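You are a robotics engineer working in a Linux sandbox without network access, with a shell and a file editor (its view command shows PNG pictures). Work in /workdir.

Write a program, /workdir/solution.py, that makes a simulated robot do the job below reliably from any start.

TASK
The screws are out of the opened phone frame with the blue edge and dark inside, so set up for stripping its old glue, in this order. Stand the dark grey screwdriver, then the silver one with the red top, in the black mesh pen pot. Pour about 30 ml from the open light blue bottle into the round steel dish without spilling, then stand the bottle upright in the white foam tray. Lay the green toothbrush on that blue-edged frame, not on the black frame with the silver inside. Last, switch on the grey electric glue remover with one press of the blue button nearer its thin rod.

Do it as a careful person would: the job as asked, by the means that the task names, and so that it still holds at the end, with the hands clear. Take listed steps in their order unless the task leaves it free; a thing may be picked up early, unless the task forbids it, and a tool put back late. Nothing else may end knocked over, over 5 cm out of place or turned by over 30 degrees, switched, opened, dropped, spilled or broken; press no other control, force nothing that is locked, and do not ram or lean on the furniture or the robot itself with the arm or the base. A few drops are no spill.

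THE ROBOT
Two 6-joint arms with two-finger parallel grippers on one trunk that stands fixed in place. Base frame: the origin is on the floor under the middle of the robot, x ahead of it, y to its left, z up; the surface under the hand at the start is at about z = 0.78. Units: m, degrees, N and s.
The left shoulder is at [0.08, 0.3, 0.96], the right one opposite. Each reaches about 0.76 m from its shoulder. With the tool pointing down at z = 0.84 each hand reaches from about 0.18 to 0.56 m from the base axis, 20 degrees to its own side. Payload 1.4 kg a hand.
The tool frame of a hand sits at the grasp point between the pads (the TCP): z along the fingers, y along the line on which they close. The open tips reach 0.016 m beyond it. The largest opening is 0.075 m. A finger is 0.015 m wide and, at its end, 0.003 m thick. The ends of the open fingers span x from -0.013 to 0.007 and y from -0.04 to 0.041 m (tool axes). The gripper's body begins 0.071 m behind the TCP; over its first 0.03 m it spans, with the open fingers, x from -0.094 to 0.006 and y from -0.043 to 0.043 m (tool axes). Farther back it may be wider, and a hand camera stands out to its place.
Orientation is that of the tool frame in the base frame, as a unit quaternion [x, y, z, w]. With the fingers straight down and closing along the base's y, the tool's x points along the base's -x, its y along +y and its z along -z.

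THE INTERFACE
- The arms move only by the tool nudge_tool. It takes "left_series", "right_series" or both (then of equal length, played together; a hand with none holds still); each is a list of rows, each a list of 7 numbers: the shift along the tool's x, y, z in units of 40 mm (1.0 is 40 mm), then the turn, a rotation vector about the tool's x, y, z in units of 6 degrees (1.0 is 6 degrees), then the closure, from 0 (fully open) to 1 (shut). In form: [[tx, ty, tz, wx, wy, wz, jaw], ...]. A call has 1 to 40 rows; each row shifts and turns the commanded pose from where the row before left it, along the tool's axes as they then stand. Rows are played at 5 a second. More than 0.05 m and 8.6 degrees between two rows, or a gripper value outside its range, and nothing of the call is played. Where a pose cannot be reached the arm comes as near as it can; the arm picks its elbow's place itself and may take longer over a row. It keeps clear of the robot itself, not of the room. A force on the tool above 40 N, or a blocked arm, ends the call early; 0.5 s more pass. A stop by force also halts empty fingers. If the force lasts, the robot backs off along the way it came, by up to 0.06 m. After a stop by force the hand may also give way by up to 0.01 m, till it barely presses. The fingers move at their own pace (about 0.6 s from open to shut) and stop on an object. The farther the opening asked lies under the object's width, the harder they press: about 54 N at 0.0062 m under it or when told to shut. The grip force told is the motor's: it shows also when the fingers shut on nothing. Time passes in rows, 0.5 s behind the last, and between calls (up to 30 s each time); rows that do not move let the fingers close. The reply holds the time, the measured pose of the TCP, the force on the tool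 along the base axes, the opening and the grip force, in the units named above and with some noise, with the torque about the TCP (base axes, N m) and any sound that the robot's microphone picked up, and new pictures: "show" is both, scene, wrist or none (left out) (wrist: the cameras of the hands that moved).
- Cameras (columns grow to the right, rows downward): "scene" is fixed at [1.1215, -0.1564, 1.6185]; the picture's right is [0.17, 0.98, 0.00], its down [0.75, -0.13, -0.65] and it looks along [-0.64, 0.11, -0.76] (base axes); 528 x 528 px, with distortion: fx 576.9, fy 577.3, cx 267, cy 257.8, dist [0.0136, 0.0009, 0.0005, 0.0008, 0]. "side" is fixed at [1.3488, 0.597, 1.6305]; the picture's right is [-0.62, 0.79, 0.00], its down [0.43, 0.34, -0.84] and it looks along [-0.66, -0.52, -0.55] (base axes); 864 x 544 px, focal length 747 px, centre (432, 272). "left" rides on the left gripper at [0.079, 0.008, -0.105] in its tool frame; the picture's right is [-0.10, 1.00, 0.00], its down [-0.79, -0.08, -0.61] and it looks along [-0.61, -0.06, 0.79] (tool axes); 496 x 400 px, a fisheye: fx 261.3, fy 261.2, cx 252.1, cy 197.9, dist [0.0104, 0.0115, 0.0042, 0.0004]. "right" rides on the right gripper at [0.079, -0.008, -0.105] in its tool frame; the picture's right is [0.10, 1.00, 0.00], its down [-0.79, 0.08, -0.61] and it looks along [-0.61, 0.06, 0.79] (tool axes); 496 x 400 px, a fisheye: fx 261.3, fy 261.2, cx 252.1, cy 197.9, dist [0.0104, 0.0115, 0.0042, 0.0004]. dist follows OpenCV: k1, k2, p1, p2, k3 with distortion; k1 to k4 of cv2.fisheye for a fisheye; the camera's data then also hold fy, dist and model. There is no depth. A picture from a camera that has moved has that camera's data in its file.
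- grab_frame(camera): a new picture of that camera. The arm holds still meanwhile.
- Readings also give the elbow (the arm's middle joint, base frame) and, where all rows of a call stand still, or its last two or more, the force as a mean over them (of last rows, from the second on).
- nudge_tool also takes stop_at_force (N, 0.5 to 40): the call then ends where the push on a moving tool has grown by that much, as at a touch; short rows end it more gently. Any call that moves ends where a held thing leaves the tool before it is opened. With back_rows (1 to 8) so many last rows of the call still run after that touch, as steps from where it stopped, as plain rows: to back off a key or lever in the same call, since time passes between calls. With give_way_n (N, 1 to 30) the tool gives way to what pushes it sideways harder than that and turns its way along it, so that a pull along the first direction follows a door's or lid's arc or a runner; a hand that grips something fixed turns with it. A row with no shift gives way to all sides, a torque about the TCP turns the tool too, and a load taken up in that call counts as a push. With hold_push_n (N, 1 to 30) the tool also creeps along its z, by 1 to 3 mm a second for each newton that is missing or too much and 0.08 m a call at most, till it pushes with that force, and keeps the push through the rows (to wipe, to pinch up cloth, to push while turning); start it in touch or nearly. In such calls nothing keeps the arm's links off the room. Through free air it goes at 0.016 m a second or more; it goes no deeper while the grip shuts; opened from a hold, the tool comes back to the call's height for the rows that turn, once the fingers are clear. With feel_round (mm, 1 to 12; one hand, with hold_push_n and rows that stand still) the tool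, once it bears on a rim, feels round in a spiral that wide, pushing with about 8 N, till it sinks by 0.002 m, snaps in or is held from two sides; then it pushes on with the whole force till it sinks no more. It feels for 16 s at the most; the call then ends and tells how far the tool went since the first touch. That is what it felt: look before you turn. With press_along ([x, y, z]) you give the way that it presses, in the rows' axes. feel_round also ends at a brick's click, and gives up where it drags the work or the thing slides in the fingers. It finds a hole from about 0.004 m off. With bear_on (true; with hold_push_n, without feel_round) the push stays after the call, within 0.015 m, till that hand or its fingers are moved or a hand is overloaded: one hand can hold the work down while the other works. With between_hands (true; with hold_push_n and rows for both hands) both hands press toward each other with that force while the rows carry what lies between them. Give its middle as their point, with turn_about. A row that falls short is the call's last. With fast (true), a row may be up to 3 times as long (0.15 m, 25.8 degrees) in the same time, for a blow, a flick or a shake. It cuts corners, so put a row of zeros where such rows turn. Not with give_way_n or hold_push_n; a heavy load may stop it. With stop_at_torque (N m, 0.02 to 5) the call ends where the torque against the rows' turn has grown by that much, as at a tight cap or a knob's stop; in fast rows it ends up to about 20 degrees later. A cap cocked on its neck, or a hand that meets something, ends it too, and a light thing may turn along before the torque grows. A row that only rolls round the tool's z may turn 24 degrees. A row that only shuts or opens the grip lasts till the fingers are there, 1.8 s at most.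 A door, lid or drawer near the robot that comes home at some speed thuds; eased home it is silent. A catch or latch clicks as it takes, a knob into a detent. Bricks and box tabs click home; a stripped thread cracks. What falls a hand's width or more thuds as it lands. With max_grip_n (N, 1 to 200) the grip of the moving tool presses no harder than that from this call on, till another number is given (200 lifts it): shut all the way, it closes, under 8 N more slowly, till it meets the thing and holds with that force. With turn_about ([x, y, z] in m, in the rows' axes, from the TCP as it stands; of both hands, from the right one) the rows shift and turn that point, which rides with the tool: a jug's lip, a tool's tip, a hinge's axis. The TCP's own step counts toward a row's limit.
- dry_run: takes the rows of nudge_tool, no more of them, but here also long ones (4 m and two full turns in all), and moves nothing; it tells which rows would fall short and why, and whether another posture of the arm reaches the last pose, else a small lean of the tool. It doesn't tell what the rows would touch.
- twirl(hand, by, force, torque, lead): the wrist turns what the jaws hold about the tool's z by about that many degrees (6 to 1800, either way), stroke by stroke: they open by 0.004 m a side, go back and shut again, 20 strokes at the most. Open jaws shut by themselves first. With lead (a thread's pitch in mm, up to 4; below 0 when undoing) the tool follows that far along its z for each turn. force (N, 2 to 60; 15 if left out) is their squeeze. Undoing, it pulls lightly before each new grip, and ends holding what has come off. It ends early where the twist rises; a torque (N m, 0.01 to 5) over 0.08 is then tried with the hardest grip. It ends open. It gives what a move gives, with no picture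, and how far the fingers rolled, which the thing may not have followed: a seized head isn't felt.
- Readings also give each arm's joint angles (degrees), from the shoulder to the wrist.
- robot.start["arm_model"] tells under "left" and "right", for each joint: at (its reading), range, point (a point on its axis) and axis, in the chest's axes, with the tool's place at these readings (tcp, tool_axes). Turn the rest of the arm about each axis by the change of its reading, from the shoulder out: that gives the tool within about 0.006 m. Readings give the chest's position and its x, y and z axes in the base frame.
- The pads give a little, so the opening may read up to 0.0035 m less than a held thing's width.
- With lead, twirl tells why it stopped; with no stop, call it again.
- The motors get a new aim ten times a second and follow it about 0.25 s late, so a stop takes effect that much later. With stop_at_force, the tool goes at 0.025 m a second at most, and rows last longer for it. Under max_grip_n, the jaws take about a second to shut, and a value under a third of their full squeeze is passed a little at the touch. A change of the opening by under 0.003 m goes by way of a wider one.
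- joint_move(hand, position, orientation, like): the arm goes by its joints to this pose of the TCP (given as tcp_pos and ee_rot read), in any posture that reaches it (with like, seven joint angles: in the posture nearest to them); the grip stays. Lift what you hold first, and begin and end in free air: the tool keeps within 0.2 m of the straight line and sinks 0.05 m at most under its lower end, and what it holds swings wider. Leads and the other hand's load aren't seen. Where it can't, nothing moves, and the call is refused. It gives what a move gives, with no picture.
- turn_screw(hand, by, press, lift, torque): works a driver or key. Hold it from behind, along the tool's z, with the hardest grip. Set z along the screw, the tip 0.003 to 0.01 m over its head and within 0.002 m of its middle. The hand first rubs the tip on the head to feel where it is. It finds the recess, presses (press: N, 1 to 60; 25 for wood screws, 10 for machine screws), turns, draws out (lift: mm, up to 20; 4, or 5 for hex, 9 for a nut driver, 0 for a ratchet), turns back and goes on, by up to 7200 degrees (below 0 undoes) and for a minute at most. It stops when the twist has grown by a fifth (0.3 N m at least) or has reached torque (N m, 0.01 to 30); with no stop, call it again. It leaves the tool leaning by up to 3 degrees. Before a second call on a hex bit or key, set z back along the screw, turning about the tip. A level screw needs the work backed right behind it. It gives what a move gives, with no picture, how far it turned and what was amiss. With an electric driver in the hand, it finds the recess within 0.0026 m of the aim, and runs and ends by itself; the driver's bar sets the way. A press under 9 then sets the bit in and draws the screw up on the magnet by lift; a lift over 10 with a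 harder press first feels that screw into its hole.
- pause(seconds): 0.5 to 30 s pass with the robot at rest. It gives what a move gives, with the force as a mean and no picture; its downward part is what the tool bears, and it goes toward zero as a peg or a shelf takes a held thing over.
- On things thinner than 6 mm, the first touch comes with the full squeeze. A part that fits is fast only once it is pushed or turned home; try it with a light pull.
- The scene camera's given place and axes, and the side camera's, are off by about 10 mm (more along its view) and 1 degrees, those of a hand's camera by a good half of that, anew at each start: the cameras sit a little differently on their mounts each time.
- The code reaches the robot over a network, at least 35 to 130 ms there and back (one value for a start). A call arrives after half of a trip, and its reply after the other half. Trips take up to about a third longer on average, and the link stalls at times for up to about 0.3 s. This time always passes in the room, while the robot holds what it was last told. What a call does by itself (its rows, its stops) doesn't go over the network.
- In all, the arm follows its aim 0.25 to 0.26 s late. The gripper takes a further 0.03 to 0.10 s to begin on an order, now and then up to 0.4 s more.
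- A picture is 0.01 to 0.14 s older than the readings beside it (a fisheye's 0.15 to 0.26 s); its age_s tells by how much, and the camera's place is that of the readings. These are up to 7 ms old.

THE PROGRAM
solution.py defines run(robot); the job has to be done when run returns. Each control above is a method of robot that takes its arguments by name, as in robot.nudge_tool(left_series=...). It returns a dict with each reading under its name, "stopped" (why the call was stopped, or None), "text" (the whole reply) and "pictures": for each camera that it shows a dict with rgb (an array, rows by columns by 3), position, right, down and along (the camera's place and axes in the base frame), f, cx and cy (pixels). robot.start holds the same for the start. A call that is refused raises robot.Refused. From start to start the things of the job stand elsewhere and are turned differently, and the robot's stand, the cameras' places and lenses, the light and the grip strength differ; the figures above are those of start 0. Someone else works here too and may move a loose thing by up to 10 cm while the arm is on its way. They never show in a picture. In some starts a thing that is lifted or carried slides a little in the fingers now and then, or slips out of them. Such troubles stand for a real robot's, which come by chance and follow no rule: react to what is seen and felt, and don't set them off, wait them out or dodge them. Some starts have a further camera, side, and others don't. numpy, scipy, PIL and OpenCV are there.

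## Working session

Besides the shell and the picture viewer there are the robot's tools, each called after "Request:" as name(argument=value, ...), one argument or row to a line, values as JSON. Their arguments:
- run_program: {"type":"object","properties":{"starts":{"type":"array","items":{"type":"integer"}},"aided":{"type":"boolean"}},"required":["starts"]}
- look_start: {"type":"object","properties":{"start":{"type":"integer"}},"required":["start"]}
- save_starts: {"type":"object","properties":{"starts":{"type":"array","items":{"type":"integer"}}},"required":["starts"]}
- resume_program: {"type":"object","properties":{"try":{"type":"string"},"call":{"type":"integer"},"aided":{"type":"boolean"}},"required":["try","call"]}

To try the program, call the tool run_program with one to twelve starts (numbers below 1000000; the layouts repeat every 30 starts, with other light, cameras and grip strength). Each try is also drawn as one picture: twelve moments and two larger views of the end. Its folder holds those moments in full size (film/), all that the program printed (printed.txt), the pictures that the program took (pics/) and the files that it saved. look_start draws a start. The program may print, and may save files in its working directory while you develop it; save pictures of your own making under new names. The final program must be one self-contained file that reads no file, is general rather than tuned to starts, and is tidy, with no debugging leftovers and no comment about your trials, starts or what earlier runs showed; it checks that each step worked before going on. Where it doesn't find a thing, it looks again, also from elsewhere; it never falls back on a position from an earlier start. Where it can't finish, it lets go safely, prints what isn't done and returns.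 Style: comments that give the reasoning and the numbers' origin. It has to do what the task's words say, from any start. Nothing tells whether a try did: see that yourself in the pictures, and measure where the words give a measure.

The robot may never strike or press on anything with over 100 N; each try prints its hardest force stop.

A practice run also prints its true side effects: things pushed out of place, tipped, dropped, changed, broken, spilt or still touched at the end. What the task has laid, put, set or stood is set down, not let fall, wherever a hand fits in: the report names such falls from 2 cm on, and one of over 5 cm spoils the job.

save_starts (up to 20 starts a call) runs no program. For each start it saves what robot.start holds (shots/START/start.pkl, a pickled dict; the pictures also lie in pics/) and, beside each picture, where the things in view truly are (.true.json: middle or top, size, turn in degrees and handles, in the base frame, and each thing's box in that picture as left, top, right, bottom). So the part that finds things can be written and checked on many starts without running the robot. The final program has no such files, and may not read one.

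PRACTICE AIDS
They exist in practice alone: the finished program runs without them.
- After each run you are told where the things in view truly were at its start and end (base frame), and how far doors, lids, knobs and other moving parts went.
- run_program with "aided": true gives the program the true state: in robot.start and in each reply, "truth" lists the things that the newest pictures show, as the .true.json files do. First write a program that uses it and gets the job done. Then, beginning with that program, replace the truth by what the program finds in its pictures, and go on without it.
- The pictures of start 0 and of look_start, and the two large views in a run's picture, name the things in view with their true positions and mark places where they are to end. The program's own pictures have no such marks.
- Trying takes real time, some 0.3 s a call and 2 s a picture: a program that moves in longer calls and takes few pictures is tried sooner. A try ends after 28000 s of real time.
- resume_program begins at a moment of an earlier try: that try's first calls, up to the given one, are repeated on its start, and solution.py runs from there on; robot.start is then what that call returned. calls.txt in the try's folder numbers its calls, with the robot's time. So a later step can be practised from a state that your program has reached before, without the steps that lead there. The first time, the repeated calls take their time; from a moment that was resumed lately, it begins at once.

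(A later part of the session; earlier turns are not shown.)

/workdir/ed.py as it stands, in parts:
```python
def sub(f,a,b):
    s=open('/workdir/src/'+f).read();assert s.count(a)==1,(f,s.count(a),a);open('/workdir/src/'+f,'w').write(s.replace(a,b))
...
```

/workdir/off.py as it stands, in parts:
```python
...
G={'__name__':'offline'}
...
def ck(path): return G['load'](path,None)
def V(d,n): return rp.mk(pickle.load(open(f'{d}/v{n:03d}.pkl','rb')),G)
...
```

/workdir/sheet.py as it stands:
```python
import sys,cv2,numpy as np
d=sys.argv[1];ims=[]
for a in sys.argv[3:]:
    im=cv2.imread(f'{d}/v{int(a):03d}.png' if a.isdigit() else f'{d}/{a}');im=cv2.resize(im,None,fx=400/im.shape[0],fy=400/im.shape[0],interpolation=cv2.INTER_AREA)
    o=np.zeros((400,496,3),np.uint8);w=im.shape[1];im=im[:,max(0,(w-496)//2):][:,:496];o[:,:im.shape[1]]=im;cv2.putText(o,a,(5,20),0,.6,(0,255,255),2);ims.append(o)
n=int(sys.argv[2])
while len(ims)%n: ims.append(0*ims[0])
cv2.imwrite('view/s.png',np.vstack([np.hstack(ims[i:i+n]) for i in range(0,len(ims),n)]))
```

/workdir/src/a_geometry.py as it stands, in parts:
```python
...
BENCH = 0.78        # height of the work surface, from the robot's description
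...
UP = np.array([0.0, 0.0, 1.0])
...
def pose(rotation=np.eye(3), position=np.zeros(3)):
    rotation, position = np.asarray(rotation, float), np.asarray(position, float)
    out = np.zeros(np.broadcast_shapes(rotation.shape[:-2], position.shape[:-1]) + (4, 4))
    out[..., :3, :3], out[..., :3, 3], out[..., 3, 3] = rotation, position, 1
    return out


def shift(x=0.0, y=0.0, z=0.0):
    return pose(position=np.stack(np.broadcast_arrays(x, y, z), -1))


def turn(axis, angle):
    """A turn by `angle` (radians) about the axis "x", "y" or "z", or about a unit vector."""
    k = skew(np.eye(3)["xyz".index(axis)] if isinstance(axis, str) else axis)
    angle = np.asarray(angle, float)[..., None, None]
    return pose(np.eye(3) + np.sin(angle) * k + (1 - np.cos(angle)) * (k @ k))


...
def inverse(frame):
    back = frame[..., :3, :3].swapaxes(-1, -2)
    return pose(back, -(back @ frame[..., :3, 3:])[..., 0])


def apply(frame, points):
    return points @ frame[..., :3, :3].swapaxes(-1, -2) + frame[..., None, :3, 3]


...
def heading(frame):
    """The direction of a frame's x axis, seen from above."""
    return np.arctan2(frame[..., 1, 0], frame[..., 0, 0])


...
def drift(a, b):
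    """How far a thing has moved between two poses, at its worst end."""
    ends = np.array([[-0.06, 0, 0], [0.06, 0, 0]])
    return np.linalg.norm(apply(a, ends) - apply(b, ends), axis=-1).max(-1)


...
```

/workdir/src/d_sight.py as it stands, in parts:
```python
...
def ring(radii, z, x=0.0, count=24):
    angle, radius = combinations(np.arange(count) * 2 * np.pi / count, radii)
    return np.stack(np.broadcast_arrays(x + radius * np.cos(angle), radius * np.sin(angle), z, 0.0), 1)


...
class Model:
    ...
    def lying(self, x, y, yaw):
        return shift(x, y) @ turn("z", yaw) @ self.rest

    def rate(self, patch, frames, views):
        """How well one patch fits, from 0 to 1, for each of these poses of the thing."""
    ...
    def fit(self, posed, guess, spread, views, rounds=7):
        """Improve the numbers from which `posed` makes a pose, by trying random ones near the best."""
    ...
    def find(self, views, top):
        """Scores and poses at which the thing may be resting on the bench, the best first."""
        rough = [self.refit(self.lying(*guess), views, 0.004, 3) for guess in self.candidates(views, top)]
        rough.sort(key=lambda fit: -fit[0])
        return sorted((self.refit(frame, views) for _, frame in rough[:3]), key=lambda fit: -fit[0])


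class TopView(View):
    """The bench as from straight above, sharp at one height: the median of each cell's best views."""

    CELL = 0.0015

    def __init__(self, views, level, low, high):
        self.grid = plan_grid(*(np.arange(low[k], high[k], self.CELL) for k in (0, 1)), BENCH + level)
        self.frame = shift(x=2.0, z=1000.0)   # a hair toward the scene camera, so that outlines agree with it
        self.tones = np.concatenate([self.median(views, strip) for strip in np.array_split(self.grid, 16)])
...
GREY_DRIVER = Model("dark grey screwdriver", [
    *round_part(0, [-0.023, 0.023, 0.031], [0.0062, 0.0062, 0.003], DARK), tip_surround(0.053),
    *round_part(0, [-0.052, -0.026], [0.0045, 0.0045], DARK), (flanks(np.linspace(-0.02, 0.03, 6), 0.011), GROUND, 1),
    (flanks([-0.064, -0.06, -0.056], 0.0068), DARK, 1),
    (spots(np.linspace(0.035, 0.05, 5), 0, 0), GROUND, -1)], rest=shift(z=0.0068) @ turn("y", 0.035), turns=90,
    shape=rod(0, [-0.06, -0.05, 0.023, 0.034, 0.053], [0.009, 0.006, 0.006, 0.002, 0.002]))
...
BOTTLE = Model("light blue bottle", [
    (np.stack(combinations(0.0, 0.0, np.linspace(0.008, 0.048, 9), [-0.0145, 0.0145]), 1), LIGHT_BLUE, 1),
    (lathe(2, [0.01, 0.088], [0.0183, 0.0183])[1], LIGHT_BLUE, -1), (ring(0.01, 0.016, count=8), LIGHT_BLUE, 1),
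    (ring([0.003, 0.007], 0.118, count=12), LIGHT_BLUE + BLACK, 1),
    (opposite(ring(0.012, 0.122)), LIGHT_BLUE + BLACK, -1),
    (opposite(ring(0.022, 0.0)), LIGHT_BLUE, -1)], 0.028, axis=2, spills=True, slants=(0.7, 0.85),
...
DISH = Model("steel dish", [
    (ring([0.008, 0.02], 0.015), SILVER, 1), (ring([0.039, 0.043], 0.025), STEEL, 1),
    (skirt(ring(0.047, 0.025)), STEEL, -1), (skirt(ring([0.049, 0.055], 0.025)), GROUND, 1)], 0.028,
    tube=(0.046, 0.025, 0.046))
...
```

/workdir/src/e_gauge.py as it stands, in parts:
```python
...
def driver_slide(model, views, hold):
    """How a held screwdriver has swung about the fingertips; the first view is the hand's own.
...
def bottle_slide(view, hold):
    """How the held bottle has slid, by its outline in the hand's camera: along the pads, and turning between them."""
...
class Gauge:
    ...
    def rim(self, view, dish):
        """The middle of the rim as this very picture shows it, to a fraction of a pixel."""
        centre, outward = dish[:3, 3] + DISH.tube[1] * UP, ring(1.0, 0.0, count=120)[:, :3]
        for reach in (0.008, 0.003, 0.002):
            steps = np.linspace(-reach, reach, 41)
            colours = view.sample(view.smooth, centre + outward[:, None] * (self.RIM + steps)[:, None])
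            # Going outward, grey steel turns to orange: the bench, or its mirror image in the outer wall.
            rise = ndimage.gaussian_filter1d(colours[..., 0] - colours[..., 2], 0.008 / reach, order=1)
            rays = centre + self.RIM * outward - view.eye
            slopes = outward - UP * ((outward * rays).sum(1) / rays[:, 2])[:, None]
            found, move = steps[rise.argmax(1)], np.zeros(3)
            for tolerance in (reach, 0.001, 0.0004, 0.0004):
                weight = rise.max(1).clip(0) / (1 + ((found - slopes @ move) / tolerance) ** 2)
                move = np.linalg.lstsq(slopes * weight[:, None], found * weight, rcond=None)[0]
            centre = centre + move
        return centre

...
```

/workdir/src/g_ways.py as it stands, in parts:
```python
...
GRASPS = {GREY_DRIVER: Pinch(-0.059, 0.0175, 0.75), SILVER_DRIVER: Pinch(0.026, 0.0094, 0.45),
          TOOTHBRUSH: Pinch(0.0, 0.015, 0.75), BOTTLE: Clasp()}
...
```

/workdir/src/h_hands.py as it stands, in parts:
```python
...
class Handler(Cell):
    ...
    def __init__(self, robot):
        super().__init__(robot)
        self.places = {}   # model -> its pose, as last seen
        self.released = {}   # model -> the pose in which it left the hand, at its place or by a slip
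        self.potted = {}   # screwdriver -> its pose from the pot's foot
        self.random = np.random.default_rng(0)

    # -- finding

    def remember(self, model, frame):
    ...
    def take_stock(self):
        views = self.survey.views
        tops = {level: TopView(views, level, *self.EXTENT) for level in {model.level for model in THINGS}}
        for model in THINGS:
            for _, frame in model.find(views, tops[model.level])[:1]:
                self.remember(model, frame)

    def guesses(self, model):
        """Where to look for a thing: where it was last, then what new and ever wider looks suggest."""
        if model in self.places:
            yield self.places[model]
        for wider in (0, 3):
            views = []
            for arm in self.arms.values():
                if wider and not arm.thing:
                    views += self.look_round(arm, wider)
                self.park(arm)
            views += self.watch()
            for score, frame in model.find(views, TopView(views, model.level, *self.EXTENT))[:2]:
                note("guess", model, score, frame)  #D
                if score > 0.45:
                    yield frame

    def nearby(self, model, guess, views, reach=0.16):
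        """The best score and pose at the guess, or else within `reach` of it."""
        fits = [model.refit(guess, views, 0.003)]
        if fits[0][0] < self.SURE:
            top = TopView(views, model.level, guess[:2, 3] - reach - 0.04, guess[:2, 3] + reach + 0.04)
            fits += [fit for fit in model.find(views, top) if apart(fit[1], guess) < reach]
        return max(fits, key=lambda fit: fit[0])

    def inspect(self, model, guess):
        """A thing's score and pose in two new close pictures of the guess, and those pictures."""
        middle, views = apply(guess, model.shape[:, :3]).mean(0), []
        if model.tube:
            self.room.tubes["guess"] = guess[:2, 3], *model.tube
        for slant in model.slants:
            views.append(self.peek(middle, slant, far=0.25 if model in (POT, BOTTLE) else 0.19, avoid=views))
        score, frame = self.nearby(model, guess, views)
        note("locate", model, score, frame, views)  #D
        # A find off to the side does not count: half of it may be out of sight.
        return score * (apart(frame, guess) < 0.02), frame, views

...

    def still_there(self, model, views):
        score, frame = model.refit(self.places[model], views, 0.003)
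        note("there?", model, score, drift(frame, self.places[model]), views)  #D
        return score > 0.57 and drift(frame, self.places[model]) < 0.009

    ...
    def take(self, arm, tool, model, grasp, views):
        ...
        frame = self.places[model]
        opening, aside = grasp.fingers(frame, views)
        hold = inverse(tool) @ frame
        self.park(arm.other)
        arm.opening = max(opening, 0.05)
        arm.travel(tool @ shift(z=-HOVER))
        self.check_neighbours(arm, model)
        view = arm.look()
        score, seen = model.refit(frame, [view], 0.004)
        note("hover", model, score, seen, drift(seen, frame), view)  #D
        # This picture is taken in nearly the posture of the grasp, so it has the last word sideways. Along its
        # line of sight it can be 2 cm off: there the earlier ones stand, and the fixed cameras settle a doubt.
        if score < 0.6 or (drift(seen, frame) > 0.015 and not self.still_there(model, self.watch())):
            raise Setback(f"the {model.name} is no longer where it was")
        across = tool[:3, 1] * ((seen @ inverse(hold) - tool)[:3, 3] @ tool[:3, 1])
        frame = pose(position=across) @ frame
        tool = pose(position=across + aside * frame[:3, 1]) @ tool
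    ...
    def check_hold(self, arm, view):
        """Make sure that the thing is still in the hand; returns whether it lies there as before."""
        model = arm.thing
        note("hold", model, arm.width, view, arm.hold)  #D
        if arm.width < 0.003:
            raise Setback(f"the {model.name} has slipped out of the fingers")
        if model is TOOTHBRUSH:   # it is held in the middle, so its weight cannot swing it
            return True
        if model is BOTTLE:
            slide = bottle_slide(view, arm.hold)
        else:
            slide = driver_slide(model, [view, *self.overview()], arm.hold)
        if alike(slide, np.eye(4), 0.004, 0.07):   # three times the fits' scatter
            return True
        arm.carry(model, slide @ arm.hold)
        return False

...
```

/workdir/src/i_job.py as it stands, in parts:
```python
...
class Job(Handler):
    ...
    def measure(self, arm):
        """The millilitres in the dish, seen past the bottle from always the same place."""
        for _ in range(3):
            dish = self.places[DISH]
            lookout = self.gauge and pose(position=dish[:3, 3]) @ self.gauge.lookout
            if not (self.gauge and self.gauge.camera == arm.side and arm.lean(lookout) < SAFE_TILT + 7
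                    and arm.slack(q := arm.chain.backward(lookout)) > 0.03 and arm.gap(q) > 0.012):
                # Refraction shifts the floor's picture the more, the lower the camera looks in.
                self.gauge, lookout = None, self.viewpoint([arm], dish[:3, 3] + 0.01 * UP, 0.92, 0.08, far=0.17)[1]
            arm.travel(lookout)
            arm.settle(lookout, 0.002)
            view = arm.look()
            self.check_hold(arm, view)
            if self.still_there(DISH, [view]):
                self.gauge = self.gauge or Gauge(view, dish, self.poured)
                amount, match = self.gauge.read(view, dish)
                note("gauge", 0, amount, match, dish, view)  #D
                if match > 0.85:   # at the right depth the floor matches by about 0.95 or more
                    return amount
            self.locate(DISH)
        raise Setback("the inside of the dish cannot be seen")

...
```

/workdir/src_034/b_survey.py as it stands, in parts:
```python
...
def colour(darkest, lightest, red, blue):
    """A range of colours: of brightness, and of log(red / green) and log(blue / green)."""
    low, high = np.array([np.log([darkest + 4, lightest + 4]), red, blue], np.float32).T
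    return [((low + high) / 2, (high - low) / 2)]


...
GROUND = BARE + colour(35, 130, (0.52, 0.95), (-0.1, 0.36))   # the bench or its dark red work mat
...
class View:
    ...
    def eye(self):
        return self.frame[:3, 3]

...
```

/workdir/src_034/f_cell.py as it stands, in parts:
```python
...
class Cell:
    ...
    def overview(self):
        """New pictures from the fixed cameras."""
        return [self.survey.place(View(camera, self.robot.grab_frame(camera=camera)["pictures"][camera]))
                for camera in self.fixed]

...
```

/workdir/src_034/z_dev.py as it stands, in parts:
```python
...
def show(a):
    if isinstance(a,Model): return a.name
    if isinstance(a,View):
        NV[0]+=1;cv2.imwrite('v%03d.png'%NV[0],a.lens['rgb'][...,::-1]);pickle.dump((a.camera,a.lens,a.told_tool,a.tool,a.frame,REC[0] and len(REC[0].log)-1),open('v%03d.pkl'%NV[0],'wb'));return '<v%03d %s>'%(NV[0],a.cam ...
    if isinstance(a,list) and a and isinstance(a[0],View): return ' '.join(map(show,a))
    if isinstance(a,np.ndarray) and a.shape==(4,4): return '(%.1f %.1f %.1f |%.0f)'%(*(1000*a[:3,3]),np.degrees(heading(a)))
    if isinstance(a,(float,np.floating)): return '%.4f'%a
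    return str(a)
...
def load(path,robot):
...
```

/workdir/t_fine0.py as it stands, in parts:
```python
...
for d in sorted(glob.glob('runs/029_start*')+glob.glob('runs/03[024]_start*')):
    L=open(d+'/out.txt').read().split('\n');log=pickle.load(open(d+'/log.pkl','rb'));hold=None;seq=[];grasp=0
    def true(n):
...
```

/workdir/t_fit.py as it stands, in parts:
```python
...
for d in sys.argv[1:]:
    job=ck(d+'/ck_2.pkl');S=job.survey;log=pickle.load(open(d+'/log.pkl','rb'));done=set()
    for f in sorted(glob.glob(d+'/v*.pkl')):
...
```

```bash
cd /workdir; head -50 runs/035_start114/out.txt | cut -c1-200
```

```text
   [truth] pen pot [0.503, 0.071, 0.829] -> [0.488, 0.12, 0.829] 1.0 0 call 17
   [tie] (2.6 -4.6 0.0 |1) [[-0.0, 1.0], [0.0, -1.0], [1.0, 0.0], [-0.0, 0.0], [-1.0, -1.0]]
== checkpoint 2 call 36 rss 428
  40   66  329 locate pen pot 0.8662 (490.3 123.6 780.0 |0) <v001 left> <v002 left>
  42   67  335 moved? pen pot 0.7942 (491.1 125.2 780.0 |0)
  46   70  351 locate pen pot 0.8997 (490.0 124.3 780.0 |0) <v003 left> <v004 left>
  50   74  370 locate dark grey screwdriver 0.8507 (396.1 215.0 786.8 |126) <v005 left> <v006 left>
  51   79  384 plan dark grey screwdriver left 0.1149 [ 0.228  0.409  0.83  -1.304  0.4   -3.142  0.02   0.   ]
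  51   79  384 plan dark grey screwdriver right -11.0000 [ 0.286  0.164  0.034 -2.782  0.337 -3.02   0.023  0.   ]
  53   82  398 plan dark grey screwdriver left 1.1136 [ 2.068 -0.195  0.539 -0.38   0.2    3.142  0.017  0.   ]
  53   82  398 plan dark grey screwdriver right -11.0000 [5.529 0.391 0.522 0.506 0.254 1.447 0.026 0.   ]
  56   82  407 near pen pot 0.2563 0.7709 0.0016
  57   83  409 hover dark grey screwdriver 0.9182 (399.6 211.6 786.8 |126) 0.0049 <v007 left>
  62   83  415 down dark grey screwdriver 0.0008 (391.1 224.3 797.3 |127)
  64   83  419 shut dark grey screwdriver 0.0123 <v008 left>
   [held] 65 err [ 7. -3. -4.] tilt 1 1.2 w 0.0123
   [held] 66 err [ 7. -3. -4.] tilt 1 1.2 w 0.0123
  66   83  424 hold dark grey screwdriver 0.0123 <v009 left> (-2.6 -0.0 14.3 |-0)
  68   83  427 swing -2.0000 0.5447 0.0000 <v010 left> <v011 scene> <v012 side>
  68   84  428 way dark grey screwdriver left 1.3557 [0.453]
   [held] 69 err [ 6.  3. -5.] tilt 1 1.4 w 0.0123
  71   84  445 near pen pot 0.2252 0.7200 0.0014
   [held] 73 err [ 8.  4. -4.] tilt 2 2.1 w 0.0123
  73   84  450 hold dark grey screwdriver 0.0123 <v013 left> (-2.6 -0.0 14.3 |-0)
  75   84  453 swing 0.0000 0.4707 0.0000 <v014 left> <v015 scene> <v016 side>
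   [held] 79 err [ 7.  3. -5.] tilt 2 2.0 w 0.0123
  79   85  462 put dark grey screwdriver 0.0006 0.0123 <v017 left>
  87   88  486 locate dark grey screwdriver 0.8966 (388.7 324.6 786.8 |-89) <v018 left> <v019 left>
  88   90  493 plan dark grey screwdriver left 1.1151 [ 0.939 -0.208  0.835 -0.174  0.2   -3.142  0.017  0.   ]
  88   90  493 plan dark grey screwdriver right -11.0000 [ 0.818 -0.088  0.446  1.97   0.303  2.567  0.007  0.   ]
  90   90  501 hover dark grey screwdriver 0.9330 (388.4 324.7 786.8 |-91) 0.0018 <v020 left>
  95   90  507 down dark grey screwdriver 0.0005 (388.9 383.0 797.0 |-89)
  97   90  512 shut dark grey screwdriver 0.0173 <v021 left>
   [held] 98 err [10.  1.  3.] tilt 10 1.7 w 0.0173
   [held] 99 err [10.  1.  3.] tilt 10 1.7 w 0.0173
  99   90  517 hold dark grey screwdriver 0.0173 <v022 left> (54.1 -0.0 21.4 |-0)
 101   90  520 swing 0.0000 0.6707 0.0000 <v023 left> <v024 scene> <v025 side>
 101   91  521 way dark grey screwdriver left 1.1339 [-0.847  0.2    3.142  0.017  0.   ]
   [held] 102 err [-41. 117. 121.] tilt 134 37.3 w 0.0
   [call 102] stopped in row 20 (left hand): the held thing left the tool; the commanded pose is now the measured one {'heard': 'thud'}
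 103   91  537 SETBACK the left arm did not finish its move (stopped in row 20 (left hand): the held thing left the tool; the commanded pose is now the measured one) 
 108   96  561 locate pen pot 0.9122 (490.3 124.4 780.0 |0) <v026 left> <v027 left>
 112  102  590 locate dark grey screwdriver 0.6714 (480.3 315.0 786.8 |-143) <v028 left> <v029 left>
 114  104  599 moved? dark grey screwdriver 0.7074 (347.0 300.2 786.8 |-79)
 118  109  619 locate dark grey screwdriver 0.7011 (436.7 426.9 786.8 |-169) <v030 left> <v031 left>
 120  112  626 moved? dark grey screwdriver 0.6444 (479.1 317.4 786.8 |-141)
 124  117  644 locate dark grey screwdriver 0.6973 (469.2 430.5 786.8 |5) <v032 left> <v033 left>
 126  120  652 moved? dark grey screwdriver 0.6836 (469.1 430.0 786.8 |5)
 129  124  663 guess dark grey screwdriver 0.7061 (465.3 -308.0 786.8 |4)
 133  129  709 locate dark grey screwdriver 0.7481 (465.8 -308.1 786.8 |4) <v034 right> <v035 right>
```

```bash
cd /workdir; grep -n "gauge\|SETBACK\|tipped\|slid \|there? steel" runs/035_start144/out.txt | cut -c1-200 | head -70
```

```text
82: 174  138  888 there? steel dish 0.9021 0.0079 <v056 right>
83: 174  138  888 gauge 0 0.0000 1.0000 (644.2 -115.4 780.0 |0) <v057 right>
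90: 182  141  935 there? steel dish 0.9331 0.0016 <v059 right> <v060 scene> <v061 side>
93: 185  141  951 slid 0.3753 74.2830
97: 192  142  989 tipped 83.0000 83.9434 82.9912 80.3359 82.9912 [-0.006  0.013  0.09 ] <v062 right>
103: 197  142 1029 there? steel dish 0.9072 0.0096 <v064 right>
113: 206  147 1095 there? steel dish 0.9029 0.0101 <v068 right>
123: 214  152 1152 there? steel dish 0.9049 0.0118 <v072 right>
129: 218  157 1179 SETBACK the inside of the dish cannot be seen 
162: 274  179 1422 there? steel dish 0.9058 0.0122 <v088 right>
172: 281  184 1484 there? steel dish 0.9067 0.0107 <v092 right>
182: 288  189 1538 there? steel dish 0.9073 0.0113 <v096 right>
188: 292  194 1566 SETBACK the inside of the dish cannot be seen 
221: 349  214 1759 there? steel dish 0.9084 0.0118 <v112 right>
231: 356  218 1801 there? steel dish 0.9072 0.0116 <v116 right>
241: 366  223 1841 there? steel dish 0.9032 0.0086 <v120 right>
242: 366  223 1841 gauge 0 1.4146 0.9984 (644.0 -117.4 780.0 |0) <v121 right>
248: 371  224 1855 there? steel dish 0.9203 0.0009 <v123 right> <v124 scene> <v125 side>
251: 374  225 1868 slid 1.4569 75.3927
255: 381  226 1897 tipped 83.0000 82.4227 83.0023 82.2843 81.4836 [ 0.004 -0.009  0.091] <v126 right>
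261: 384  226 1915 there? steel dish 0.9084 0.0097 <v128 right>
271: 390  231 1950 there? steel dish 0.9090 0.0101 <v132 right>
281: 397  236 1987 there? steel dish 0.9065 0.0114 <v136 right>
287: 401  240 2012 SETBACK the inside of the dish cannot be seen 
314: 450  260 2179 there? steel dish 0.9070 0.0110 <v151 right>
324: 457  265 2217 there? steel dish 0.8972 0.0056 <v155 right>
325: 457  265 2217 gauge 0 0.3442 0.9996 (645.3 -116.6 780.0 |0) <v156 right>
335: 463  267 2238 there? steel dish 0.9330 0.0004 <v159 right> <v160 scene> <v161 side>
338: 466  268 2251 slid -6.1164 74.5151
343: 473  268 2288 tipped 83.0000 83.3690 82.8031 79.1648 82.3250 [ 0.003 -0.011  0.092] <v162 right>
349: 476  269 2309 there? steel dish 0.9040 0.0076 <v164 right>
350: 476  269 2309 gauge 0 1.0514 0.9998 (645.3 -116.6 780.0 |0) <v165 right>
359: 482  270 2329 there? steel dish 0.9367 0.0023 <v168 right> <v169 scene> <v170 side>
362: 485  271 2345 slid 2.3002 76.8224
366: 491  271 2380 tipped 82.6648 80.4507 82.5590 81.2734 79.3889 [ 0.006 -0.01   0.09 ] <v171 right>
372: 494  272 2407 there? steel dish 0.9039 0.0081 <v173 right>
373: 494  272 2408 gauge 0 1.0514 0.9979 (645.3 -116.6 780.0 |0) <v174 right>
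378: 502  272 2428 there? steel dish 0.9368 0.0021 <v176 right> <v177 scene> <v178 side>
381: 505  273 2445 slid 0.9027 78.3320
385: 512  274 2501 tipped 84.7734 83.9080 84.6169 84.5126 82.7070 [ 0.005 -0.009  0.088] <v179 right>
391: 516  274 2531 there? steel dish 0.9028 0.0080 <v181 right>
392: 516  274 2532 gauge 0 1.7842 0.9995 (645.3 -116.6 780.0 |0) <v182 right>
397: 520  275 2547 there? steel dish 0.9347 0.0018 <v184 right> <v185 scene> <v186 side>
401: 523  276 2563 slid -3.1343 77.6570
405: 531  276 2625 tipped 88.0126 90.5699 88.1344 87.1566 89.5284 [ 0.005 -0.01   0.092] <v187 right>
411: 534  277 2652 there? steel dish 0.9018 0.0086 <v189 right>
412: 534  277 2652 gauge 0 14.3182 0.9880 (645.3 -116.6 780.0 |0) <v190 right>
417: 539  278 2667 there? steel dish 0.9348 0.0018 <v192 right> <v193 scene> <v194 side>
421: 542  278 2680 slid 1.1500 80.6467
425: 550  279 2724 tipped 90.5657 93.8498 90.5540 88.7568 92.9450 [ 0.005 -0.011  0.096] <v195 right>
431: 553  279 2746 there? steel dish 0.9053 0.0087 <v197 right>
432: 553  279 2746 gauge 0 22.4827 0.9783 (645.3 -116.6 780.0 |0) <v198 right>
437: 557  280 2761 there? steel dish 0.9358 0.0024 <v200 right> <v201 scene> <v202 side>
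440: 560  281 2775 slid 3.2998 80.5783
444: 568  281 2809 tipped 90.3910 92.0855 90.4311 87.3473 91.1937 [ 0.004 -0.012  0.095] <v203 right>
450: 571  282 2830 there? steel dish 0.9019 0.0088 <v205 right>
451: 571  282 2830 gauge 0 23.4063 0.9839 (645.3 -116.6 780.0 |0) <v206 right>
456: 576  283 2847 there? steel dish 0.9341 0.0007 <v208 right> <v209 scene> <v210 side>
459: 579  283 2860 slid 3.1499 80.1821
463: 587  284 2892 tipped 89.4328 91.2392 89.4578 86.6861 90.0456 [ 0.005 -0.012  0.094] <v211 right>
469: 590  284 2911 there? steel dish 0.9050 0.0084 <v213 right>
470: 590  285 2911 gauge 0 23.4063 0.9815 (645.3 -116.6 780.0 |0) <v214 right>
475: 594  285 2924 there? steel dish 0.9383 0.0024 <v216 right> <v217 scene> <v218 side>
478: 597  286 2936 slid 2.6028 80.7941
482: 604  287 2964 tipped 88.7717 88.6913 88.6369 86.6332 87.5521 [ 0.005 -0.011  0.095] <v219 right>
488: 607  287 2984 there? steel dish 0.9014 0.0086 <v221 right>
489: 607  287 2984 gauge 0 22.9441 0.9795 (645.3 -116.6 780.0 |0) <v222 right>
494: 613  288 3000 there? steel dish 0.9389 0.0021 <v224 right> <v225 scene> <v226 side>
497: 616  289 3014 slid 2.2827 81.1456
501: 623  289 3049 tipped 88.8193 88.4660 88.7677 86.4487 87.3489 [ 0.005 -0.011  0.094] <v227 right>
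```

```bash
cd /workdir; sed -n '77,87p;219,226p' runs/035_start116/out.txt | cut -c1-200; python3 sheet.py runs/035_start116 3 54 55 57; cp view/s.png view/s116.png; python3 sheet.py runs/035_start114 3 28 29 27; grep -n "locate\|guess\|moved\|SETBACK" runs/035_start114/out.txt | sed -n '12,40p' | cut -c1-150
```

```text
 165  131  829 down light blue bottle 0.0007 (640.8 -196.9 847.2 |171)
 167  131  837 shut light blue bottle 0.0353 <v054 right>
   [held] 168 err [50. -6. 38.] tilt 3 1.2 w 0.0165
   [held] 169 err [50. -6. 38.] tilt 3 1.4 w 0.0165
 169  131  850 hold light blue bottle 0.0165 <v055 right> (58.3 -0.0 35.1 |164)
 169  131  850 slide 0.4220 (12.4 0.0 14.4 |0) -2.4934 -0.5756
   [held] 170 err [51. -3. 37.] tilt 46 49.1 w 0.0165
   [truth] steel screw dish [0.64, -0.12, 0.792] -> [0.65, -0.053, 0.792] -109.0 0 call 170
   [held] 173 err [50. -2. 37.] tilt 47 49.2 w 0.0165
 173  132  876 hold light blue bottle 0.0165 <v056 right> (58.3 -0.0 35.1 |164)
 173  133  877 slide 0.3804 (2.8 0.0 -1.1 |0) -13.6175 -14.3076
 316  166 1890 SETBACK the bottle gives no more than 0 ml 
   [held] 317 err [ 39. -31.  23.] tilt 51 49.2 w 0.0162
   [held] 318 err [52. -2. 43.] tilt 20 22.3 w 0.0162
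 320  167 1909 way light blue bottle right 1.4553 [3127.816]
   [held] 321 err [51. -3. 40.] tilt 4 2.0 w 0.0162
 323  167 1925 near pen pot 0.2268 0.7435 0.0062
 325  167 1929 SETBACK the right arm did not finish its move (held back) 
   [truth] grey precision screwdriver [0.483, 0.078, 0.83] -> [0.5, 0.066, 0.83] 128.0 65 call 326
47: 124  117  644 locate dark grey screwdriver 0.6973 (469.2 430.5 786.8 |5) <v032 left> <v033 left>
48: 126  120  652 moved? dark grey screwdriver 0.6836 (469.1 430.0 786.8 |5)
49: 129  124  663 guess dark grey screwdriver 0.7061 (465.3 -308.0 786.8 |4)
50: 133  129  709 locate dark grey screwdriver 0.7481 (465.8 -308.1 786.8 |4) <v034 right> <v035 right>
51: 135  131  722 moved? dark grey screwdriver 0.7304 (466.5 -308.0 786.8 |4)
52: 139  136  763 locate dark grey screwdriver 0.7504 (465.5 -308.4 786.8 |4) <v036 right> <v037 right>
53: 141  139  776 moved? dark grey screwdriver 0.7306 (466.0 -308.6 786.8 |4)
54: 145  144  808 locate dark grey screwdriver 0.7507 (465.1 -308.4 786.8 |3) <v038 right> <v039 right>
55: 147  147  824 moved? dark grey screwdriver 0.7335 (466.5 -308.0 786.8 |4)
56: 147  147  824 guess dark grey screwdriver 0.6808 (439.4 -372.2 786.8 |-5)
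57: 151  152  856 locate dark grey screwdriver 0.7197 (439.4 -372.9 786.8 |-4) <v040 right> <v041 right>
58: 153  155  869 moved? dark grey screwdriver 0.7057 (465.6 -308.8 786.8 |4)
59: 157  160  904 locate dark grey screwdriver 0.7336 (465.4 -308.8 786.8 |4) <v042 right> <v043 right>
60: 159  162  919 moved? dark grey screwdriver 0.6973 (443.7 -308.9 786.8 |174)
61: 163  166  949 locate dark grey screwdriver 0.7438 (465.4 -308.7 786.8 |4) <v044 right> <v045 right>
62: 165  169  962 moved? dark grey screwdriver 0.7149 (466.9 -308.1 786.8 |4)
63: 181  195 1067 guess dark grey screwdriver 0.6676 (441.7 -371.6 786.8 |-5)
64: 185  203 1096 locate dark grey screwdriver 0.7155 (446.8 -307.4 786.8 |175) <v046 right> <v047 right>
65: 187  205 1105 moved? dark grey screwdriver 0.6961 (438.7 -372.2 786.8 |-3)
66: 191  211 1125 locate dark grey screwdriver 0.7147 (439.4 -372.0 786.8 |-4) <v048 right> <v049 right>
67: 193  213 1134 moved? dark grey screwdriver 0.7022 (467.1 -308.2 786.8 |6)
68: 197  220 1156 locate dark grey screwdriver 0.7485 (466.6 -308.2 786.8 |4) <v050 right> <v051 right>
69: 199  222 1167 moved? dark grey screwdriver 0.7319 (468.3 -307.8 786.8 |3)
70: 199  222 1167 guess dark grey screwdriver 0.6546 (423.2 -307.6 786.8 |176)
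71: 203  230 1191 locate dark grey screwdriver 0.7558 (466.0 -307.7 786.8 |4) <v052 right> <v053 right>
72: 205  232 1201 moved? dark grey screwdriver 0.7548 (467.4 -307.1 786.8 |4)
73: 209  239 1226 locate dark grey screwdriver 0.7446 (466.3 -307.7 786.8 |4) <v054 right> <v055 right>
74: 211  241 1235 moved? dark grey screwdriver 0.7266 (466.8 -307.9 786.8 |4)
75: 215  247 1259 locate dark grey screwdriver 0.7370 (466.0 -307.8 786.8 |4) <v056 right> <v057 right>
```

View /workdir/view/s116.png

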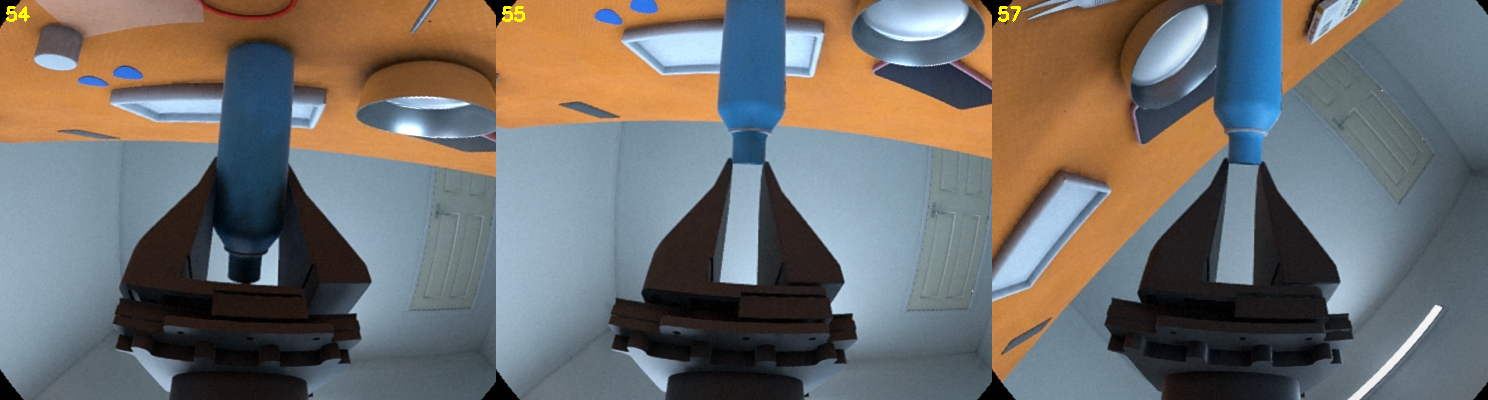

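View /workdir/view/s.png

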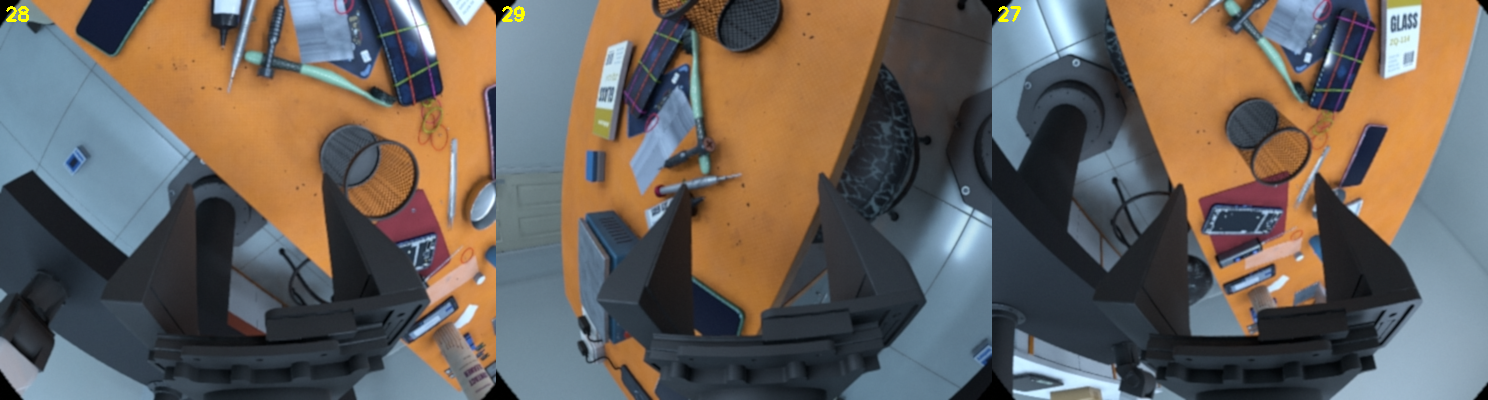

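```bash
cd /workdir; for s in 109 114 112 139 144 142 146; do echo == $s; awk '/\[held\]/{t=$0; sub(/.*tilt /,"",t); split(t,a," "); tr=a[1]} / slid /{printf "  pre slid %.1f meas %.1f true %s |", $5,$6,tr} / tipped /{printf " aim %.1f old %.1f new %.1f coarse %.1f true %s |",$5,$7,$8,$9,tr} / gauge /{printf " ml %.1f\n",$6} /SETBACK/{print "SETBACK"}' runs/035_start$s/out.txt; done
```

```text
== 109
SETBACK
 ml 0.0
  pre slid 0.1 meas 73.9 true 75 | aim 83.0 old 83.1 new 83.5 coarse 83.1 true 84 | ml 0.7
  pre slid -0.1 meas 78.1 true 79 | aim 87.0 old 86.9 new 87.2 coarse 86.6 true 88 | ml 17.0
  pre slid -0.4 meas 81.2 true 82 | aim 90.0 old 89.8 new 89.6 coarse 89.2 true 90 | ml 24.8
  pre slid -0.1 meas 82.4 true 83 | aim 90.8 old 90.9 new 90.9 coarse 90.4 true 92 | ml 33.8
== 114
SETBACK
SETBACK
SETBACK
SETBACK
SETBACK
 ml 0.0
  pre slid 0.4 meas 74.5 true 75 | aim 83.0 old 83.1 new 83.1 coarse 83.1 true 84 | ml 4.5
  pre slid -1.8 meas 75.7 true 76 | aim 86.6 old 86.6 new 86.1 coarse 88.5 true 87 | ml 10.4
  pre slid -2.5 meas 80.8 true 81 | aim 89.6 old 89.6 new 87.2 coarse 89.4 true 88 | ml 21.6
  pre slid -2.1 meas 79.8 true 81 | aim 89.0 old 89.0 new 88.7 coarse 89.2 true 90 | ml 28.5
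SETBACK
== 112
SETBACK
 ml 0.0
  pre slid -0.2 meas 73.6 true 73 | aim 83.0 old 83.1 new 82.5 coarse 83.1 true 83 | ml 0.0
  pre slid 0.2 meas 76.3 true 76 | aim 86.0 old 85.8 new 85.8 coarse 86.4 true 86 | ml 11.2
  pre slid -0.2 meas 79.1 true 80 | aim 89.3 old 89.4 new 89.1 coarse 90.0 true 90 | ml 25.3
  pre slid -0.1 meas 80.0 true 81 | aim 90.1 old 90.3 new 90.2 coarse 91.2 true 91 | ml 30.4
== 139
 ml 0.0
  pre slid 1.8 meas 75.7 true 75 | aim 83.0 old 83.2 new 82.2 coarse 81.4 true 83 | ml 3.3
  pre slid 0.6 meas 78.3 true 78 | aim 85.7 old 85.6 new 84.7 coarse 84.7 true 86 | ml 9.5
  pre slid 0.9 meas 80.2 true 81 | aim 88.2 old 88.1 new 88.2 coarse 88.1 true 90 | ml 22.9
  pre slid 1.0 meas 81.8 true 82 | aim 89.7 old 89.6 new 90.0 coarse 89.6 true 91 | ml 31.9
== 144
 ml 0.0
  pre slid 0.4 meas 74.3 true 74 | aim 83.0 old 83.0 new 80.3 coarse 83.0 true 81 |SETBACK
SETBACK
 ml 1.4
  pre slid 1.5 meas 75.4 true 76 | aim 83.0 old 83.0 new 82.3 coarse 81.5 true 82 |SETBACK
 ml 0.3
  pre slid -6.1 meas 74.5 true 74 | aim 83.0 old 82.8 new 79.2 coarse 82.3 true 79 | ml 1.1
  pre slid 2.3 meas 76.8 true 75 | aim 82.7 old 82.6 new 81.3 coarse 79.4 true 80 | ml 1.1
  pre slid 0.9 meas 78.3 true 77 | aim 84.8 old 84.6 new 84.5 coarse 82.7 true 84 | ml 1.8
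  pre slid -3.1 meas 77.7 true 76 | aim 88.0 old 88.1 new 87.2 coarse 89.5 true 87 | ml 14.3
  pre slid 1.1 meas 80.6 true 78 | aim 90.6 old 90.6 new 88.8 coarse 92.9 true 89 | ml 22.5
  pre slid 3.3 meas 80.6 true 78 | aim 90.4 old 90.4 new 87.3 coarse 91.2 true 88 | ml 23.4
  pre slid 3.1 meas 80.2 true 77 | aim 89.4 old 89.5 new 86.7 coarse 90.0 true 87 | ml 23.4
  pre slid 2.6 meas 80.8 true 78 | aim 88.8 old 88.6 new 86.6 coarse 87.6 true 86 | ml 22.9
  pre slid 2.3 meas 81.1 true 78 | aim 88.8 old 88.8 new 86.4 coarse 87.3 true 86 | ml 23.4
  pre slid -6.3 meas 78.9 true 79 | aim 88.5 old 88.6 new 89.1 coarse 89.1 true 89 | ml 24.8
  pre slid -1.2 meas 81.0 true 80 | aim 90.9 old 91.0 new 90.0 coarse 91.0 true 89 | ml 29.0
SETBACK
== 142
 ml 0.0
  pre slid 0.0 meas 0.0 true 51 |SETBACK
 ml 2.9
  pre slid 0.4 meas 74.5 true 74 | aim 83.0 old 82.9 new 83.0 coarse 82.9 true 83 | ml 4.1
  pre slid 0.3 meas 77.9 true 77 | aim 86.5 old 86.4 new 86.1 coarse 86.3 true 86 | ml 9.5
  pre slid 0.0 meas 80.5 true 81 | aim 89.6 old 89.5 new 89.1 coarse 89.8 true 89 | ml 25.7
  pre slid -0.1 meas 80.3 true 80 | aim 90.0 old 90.0 new 89.3 coarse 90.7 true 90 | ml 25.3
  pre slid 0.3 meas 81.1 true 81 | aim 91.0 old 90.9 new 90.9 coarse 92.3 true 91 | ml 30.9
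== 146
SETBACK
 ml 0.0
  pre slid -0.1 meas 73.6 true 74 | aim 83.0 old 83.3 new 82.9 coarse 83.3 true 83 | ml 0.7
  pre slid 0.3 meas 77.0 true 77 | aim 86.4 old 86.6 new 86.5 coarse 86.9 true 87 | ml 17.0
  pre slid 0.1 meas 80.0 true 80 | aim 89.3 old 89.2 new 89.1 coarse 89.6 true 89 | ml 26.7
  pre slid -2.4 meas 77.7 true 78 | aim 89.8 old 89.9 new 89.7 coarse 93.0 true 90 | ml 30.4
SETBACK
```

```bash
cd /workdir; cat > /tmp/e2.py <<'EOF'
from ed import *
# the bottle caught at its neck
sub('h_hands.py','''        if model is BOTTLE:
            slide = bottle_slide(view, arm.hold)
        else:
            slide = driver_slide(model, [view, *self.overview()], arm.hold)
''','''        if model is BOTTLE:
            # Fingers that have shut by 6 mm more have caught it at the shoulder or the neck, 95 to 135 mm up.
            drop = max(0.115 - inverse(arm.hold)[2, 3], 0) * (arm.width < GRASPS[BOTTLE].width - 0.006)
            lower = pose(position=-drop * arm.hold[:3, 2])
            slide = bottle_slide(view, lower @ arm.hold) @ lower
        else:
            slide = driver_slide(model, [view, *self.overview()], arm.hold)
''')
# the dish
sub('h_hands.py','''    def still_there(self, model, views):
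        score, frame = model.refit(self.places[model], views, 0.003)
''','''    def still_there(self, model, views, within=0.009):
        score, frame = self.look(model).refit(self.places[model], views, 0.003)
''')
sub('h_hands.py','drift(frame, self.places[model]) < 0.009','drift(frame, self.places[model]) < within')
sub('i_job.py','            if self.still_there(DISH, [view]):','            if self.still_there(DISH, [view], 0.02):   # a single picture can be that far off along its line of sight')
sub('e_gauge.py','''        centre, outward = dish[:3, 3] + DISH.tube[1] * UP, ring(1.0, 0.0, count=120)[:, :3]
''','''        centre = DISH.refit(dish, [view], 0.003)[1][:3, 3] + DISH.tube[1] * UP
        outward = ring(1.0, 0.0, count=120)[:, :3]
''')
# a fallen screwdriver
sub('d_sight.py','''class TopView(View):''','''class Fallen(Model):
    """A screwdriver that may have fallen across other things, so that no bare bench shows round it.

    Instead its handle has to be new there: the top view `before` must not show that colour.
    """

    def __init__(self, model, before):
        super().__init__(model.name, [patch for patch in model.patches if patch[1] is not GROUND], rest=model.rest,
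                         turns=model.turns, shape=model.shape, slants=(0.0, 0.35))
        self.handle = max((patch for patch in self.patches if patch[2] > 0), key=lambda patch: len(patch[0]))
        self.before = before

    def score(self, frames, views):
        return super().score(frames, views) - 0.6 * (self.rate(self.handle, frames, [self.before]) - 0.5).clip(0)

    def sift(self, cells, views, top, budget):
        guesses = super().sift(cells, views, top, budget)
        return guesses[self.rate(self.handle, self.lying(*guesses.T[:3]), [self.before]) < 0.7] if len(guesses) else guesses

    def refit(self, frame, views, spread=0.002, rounds=7):
        """Like any other fit, but either end may lie higher than on the bench."""
        ends = self.shape[[0, -1], :3]

        def posed(x, y, yaw, head, tip):
            slope = np.arctan2(abs(head) - abs(tip), ends[1, 0] - ends[0, 0])
            return shift(z=abs(head) + np.sin(slope) * ends[0, 0]) @ self.lying(x, y, yaw) @ turn("y", slope)
        guess = np.r_[frame[:2, 3], heading(frame), apply(frame, ends)[:, 2] - apply(self.rest, ends)[:, 2]]
        score, guess = self.fit(posed, guess, [spread, spread, 12 * spread, 0.005, 0.005], views, rounds)
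        return score, posed(*guess)


class TopView(View):''')
sub('h_hands.py','''        self.random = np.random.default_rng(0)

    # -- finding
''','''        self.looks, self.first_top = {}, None   # screwdriver -> its look after a fall; the bench before any
        self.random = np.random.default_rng(0)

    # -- finding

    def look(self, model):
        return self.looks.get(model, model)
''')
sub('h_hands.py','''                self.remember(model, frame)

    def guesses''','''                self.remember(model, frame)
        self.first_top = tops[GREY_DRIVER.level]

    def guesses''')
sub('h_hands.py','for score, frame in model.find(views, TopView(views, model.level, *self.EXTENT))[:2]:','for score, frame in self.look(model).find(views, TopView(views, model.level, *self.EXTENT))[:2]:')
sub('h_hands.py','''        fits = [model.refit(guess, views, 0.003)]
''','''        model = self.look(model)
        fits = [model.refit(guess, views, 0.003)]
''')
sub('h_hands.py','for slant in model.slants:','for slant in self.look(model).slants:')
sub('h_hands.py','score, seen = model.refit(frame, [view], 0.004)','score, seen = self.look(model).refit(frame, [view], 0.004)')
EOF
PYTHONPATH=. python3 /tmp/e2.py; cat > t_fall.py <<'EOF'
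from off import *
import time
G['note']=lambda *a:None
d='runs/035_start116';job=None
for n in (55,56,62,65,69):
    v=V(d,n);log=pickle.load(open(d+'/log.pkl','rb'))
    if n==55:
        # hold as believed
        bottle=BOTTLE.lying(.6348,-.1963,0);hold=inverse(V(d,54).tool)@bottle;hold[1,3]=0
    lower=pose(position=-(0.115-inverse(hold)[2,3])*hold[:3,2])
    G['note']=lambda *a:print('   ',*map(show,a))
    h=bottle_slide(v,lower@hold)@lower@hold
    print(n,'moved',(1000*(apply(h,np.array([[0,0,.061]]))-apply(hold,np.array([[0,0,.061]])))).round(),'grip',inverse(h)[2,3])
G['note']=lambda *a:None
d='runs/035_start114';job=ck(d+'/ck_2.pkl');t=time.time()
before=TopView(job.survey.views,.007,*job.EXTENT);print(time.time()-t)
F_=Fallen(GREY_DRIVER,before);print(len(F_.patches),len(F_.handle[0]))
for ns in([28,29],[28],[29],[34,35],[30,31],[32,33]):
    views=[V(d,n) for n in ns];c=views[0].eye+views[0].frame[:3,2]*(BENCH-views[0].eye[2])/views[0].frame[2,2];t=time.time()
    top=TopView(views,.007,c[:2]-.25,c[:2]+.25)
    print(ns,[(round(s,3),show(f),(1000*(apply(f,F_.shape[[0,-1],:3])[:,2]-BENCH)).round().tolist()) for s,f in F_.find(views,top)],'%.1f'%(time.time()-t))
EOF
python3 t_fall.py; grep "truth\] grey\|truth\] clean" runs/035_start114/out.txt | head -5
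```

```text
    slide 0.4888 (6.8 0.0 10.9 |0) -7.2059 -1.8774
55 moved [[44.  0. 43.]] grip 0.12821422286465228
    slide 0.4524 (6.2 0.0 10.5 |0) -6.9811 -2.4260
56 moved [[40.  0. 25.]] grip 0.11499999999999998
    slide 0.5012 (7.5 0.0 9.3 |0) -6.5253 -0.4667
62 moved [[45.  0. 42.]] grip 0.12828350761752613
    slide 0.5230 (8.9 0.0 7.7 |0) -8.4150 -2.2331
65 moved [[46.  0. 41.]] grip 0.12862931411194276
    slide 0.5192 (9.4 0.0 8.6 |0) -8.5271 -1.5469
69 moved [[46.  0. 42.]] grip 0.12969123870306692
1.667736530303955
5 40
[28, 29] [(np.float64(0.5), '(342.6 104.6 1567.1 |0)', [789.0, 785.0]), (np.float64(0.5), '(342.6 137.8 1567.1 |1)', [789.0, 785.0]), (np.float64(0.5), '(342.4 170.4 1567.2 |0)', [789.0, 785.0])] 1.6
[28] [(np.float64(0.5), '(342.6 119.6 1567.0 |0)', [789.0, 785.0]), (np.float64(0.5), '(342.2 149.8 1567.2 |0)', [789.0, 785.0]), (np.float64(0.5), '(340.0 372.0 1567.4 |0)', [789.0, 786.0])] 1.3
[29] [(np.float64(0.5), '(342.1 148.7 1567.2 |-0)', [789.0, 785.0]), (np.float64(0.5), '(346.1 94.8 1567.3 |64)', [789.0, 785.0]), (np.float64(0.5), '(350.9 94.6 1567.4 |148)', [789.0, 786.0])] 1.8
[34, 35] [(np.float64(0.5), '(343.6 -303.2 1567.3 |1)', [789.0, 786.0]), (np.float64(0.5), '(344.3 -304.6 1567.2 |64)', [789.0, 785.0]), (np.float64(0.5), '(344.3 -304.7 1567.3 |-80)', [789.0, 785.0])] 2.7
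[30, 31] [(np.float64(0.5), '(339.8 369.2 1567.3 |0)', [789.0, 786.0]), (np.float64(0.5), '(337.7 397.3 1567.0 |0)', [789.0, 785.0]), (np.float64(0.499), '(341.5 341.9 1567.2 |0)', [789.0, 785.0])] 1.5
[32, 33] [(np.float64(0.5), '(335.4 532.8 1567.1 |0)', [789.0, 785.0]), (np.float64(0.5), '(328.2 622.6 1566.9 |-0)', [789.0, 785.0]), (np.float64(0.5), '(329.3 622.6 1567.1 |64)', [789.0, 785.0])] 3.7
   [truth] cleaning toothbrush [0.528, 0.218, 0.786] -> [0.522, 0.214, 0.786] -61.0 1 call 758
   [truth] grey precision screwdriver [0.526, 0.298, 0.789] -> [0.515, 0.302, 0.789] 29.0 64 call 760
   [truth] grey precision screwdriver [0.515, 0.302, 0.789] -> [0.51, 0.3, 0.804] 26.0 68 call 791
   [truth] grey precision screwdriver [0.51, 0.3, 0.804] -> [0.463, 0.263, 0.787] -3.0 158 call 793
```

```bash
cd /workdir; cat > /tmp/e3.py <<'EOF'
from ed import *
sub('d_sight.py','''        super().__init__(model.name, [patch for patch in model.patches if patch[1] is not GROUND], rest=model.rest,
                         turns=model.turns, shape=model.shape, slants=(0.0, 0.35))
''','''        super().__init__(model.name, [patch for patch in model.patches if patch[1] is not GROUND],
                         rest=shift(z=-BENCH) @ model.rest, turns=model.turns, shape=model.shape, slants=(0.0, 0.35))
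''')
sub('h_hands.py','drop = max(0.115 -','drop = max(0.12 -')
sub('h_hands.py','have caught it at the shoulder or the neck, 95 to 135 mm up.','have caught it at its neck, which ends 120 mm above the foot.')
EOF
PYTHONPATH=. python3 /tmp/e3.py; sed -i 's/for n in (55,56,62,65,69):/for n in (55,):/' t_fall.py; python3 t_fall.py
```

```text
    slide 0.4888 (6.8 0.0 10.9 |0) -7.2059 -1.8774
55 moved [[44.  0. 43.]] grip 0.12821422286465228
1.8856301307678223
5 40
[28, 29] [(np.float64(0.845), '(534.3 308.4 787.0 |35)', [9.0, 5.0]), (np.float64(0.701), '(591.8 148.6 787.1 |-105)', [9.0, 6.0]), (np.float64(0.627), '(514.7 244.4 787.9 |145)', [9.0, 7.0])] 2.2
[28] [(np.float64(0.864), '(538.2 311.2 789.8 |36)', [11.0, 9.0]), (np.float64(0.731), '(513.0 294.0 787.9 |-146)', [11.0, 5.0]), (np.float64(0.699), '(592.5 149.5 787.0 |-106)', [9.0, 5.0])] 1.7
[29] [(np.float64(0.739), '(598.4 99.7 789.0 |-117)', [13.0, 5.0]), (np.float64(0.637), '(344.7 329.5 786.8 |-81)', [9.0, 5.0]), (np.float64(0.627), '(344.0 374.7 786.9 |83)', [9.0, 5.0])] 2.0
[34, 35] [(np.float64(0.723), '(350.9 -277.0 787.3 |92)', [9.0, 6.0]), (np.float64(0.672), '(377.4 -63.3 797.0 |51)', [17.0, 17.0]), (np.float64(0.646), '(439.9 -145.0 790.5 |-94)', [9.0, 12.0])] 2.4
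[30, 31] [(np.float64(0.841), '(532.3 309.2 787.4 |38)', [10.0, 5.0]), (np.float64(0.697), '(387.6 481.2 790.2 |23)', [16.0, 5.0]), (np.float64(0.659), '(477.3 343.6 789.6 |-119)', [14.0, 6.0])] 1.8
[32, 33] [(np.float64(0.802), '(537.6 311.3 786.9 |36)', [9.0, 5.0]), (np.float64(0.66), '(501.4 444.1 787.0 |-145)', [9.0, 5.0]), (np.float64(0.65), '(483.5 270.9 786.9 |-144)', [9.0, 5.0])] 3.5
```

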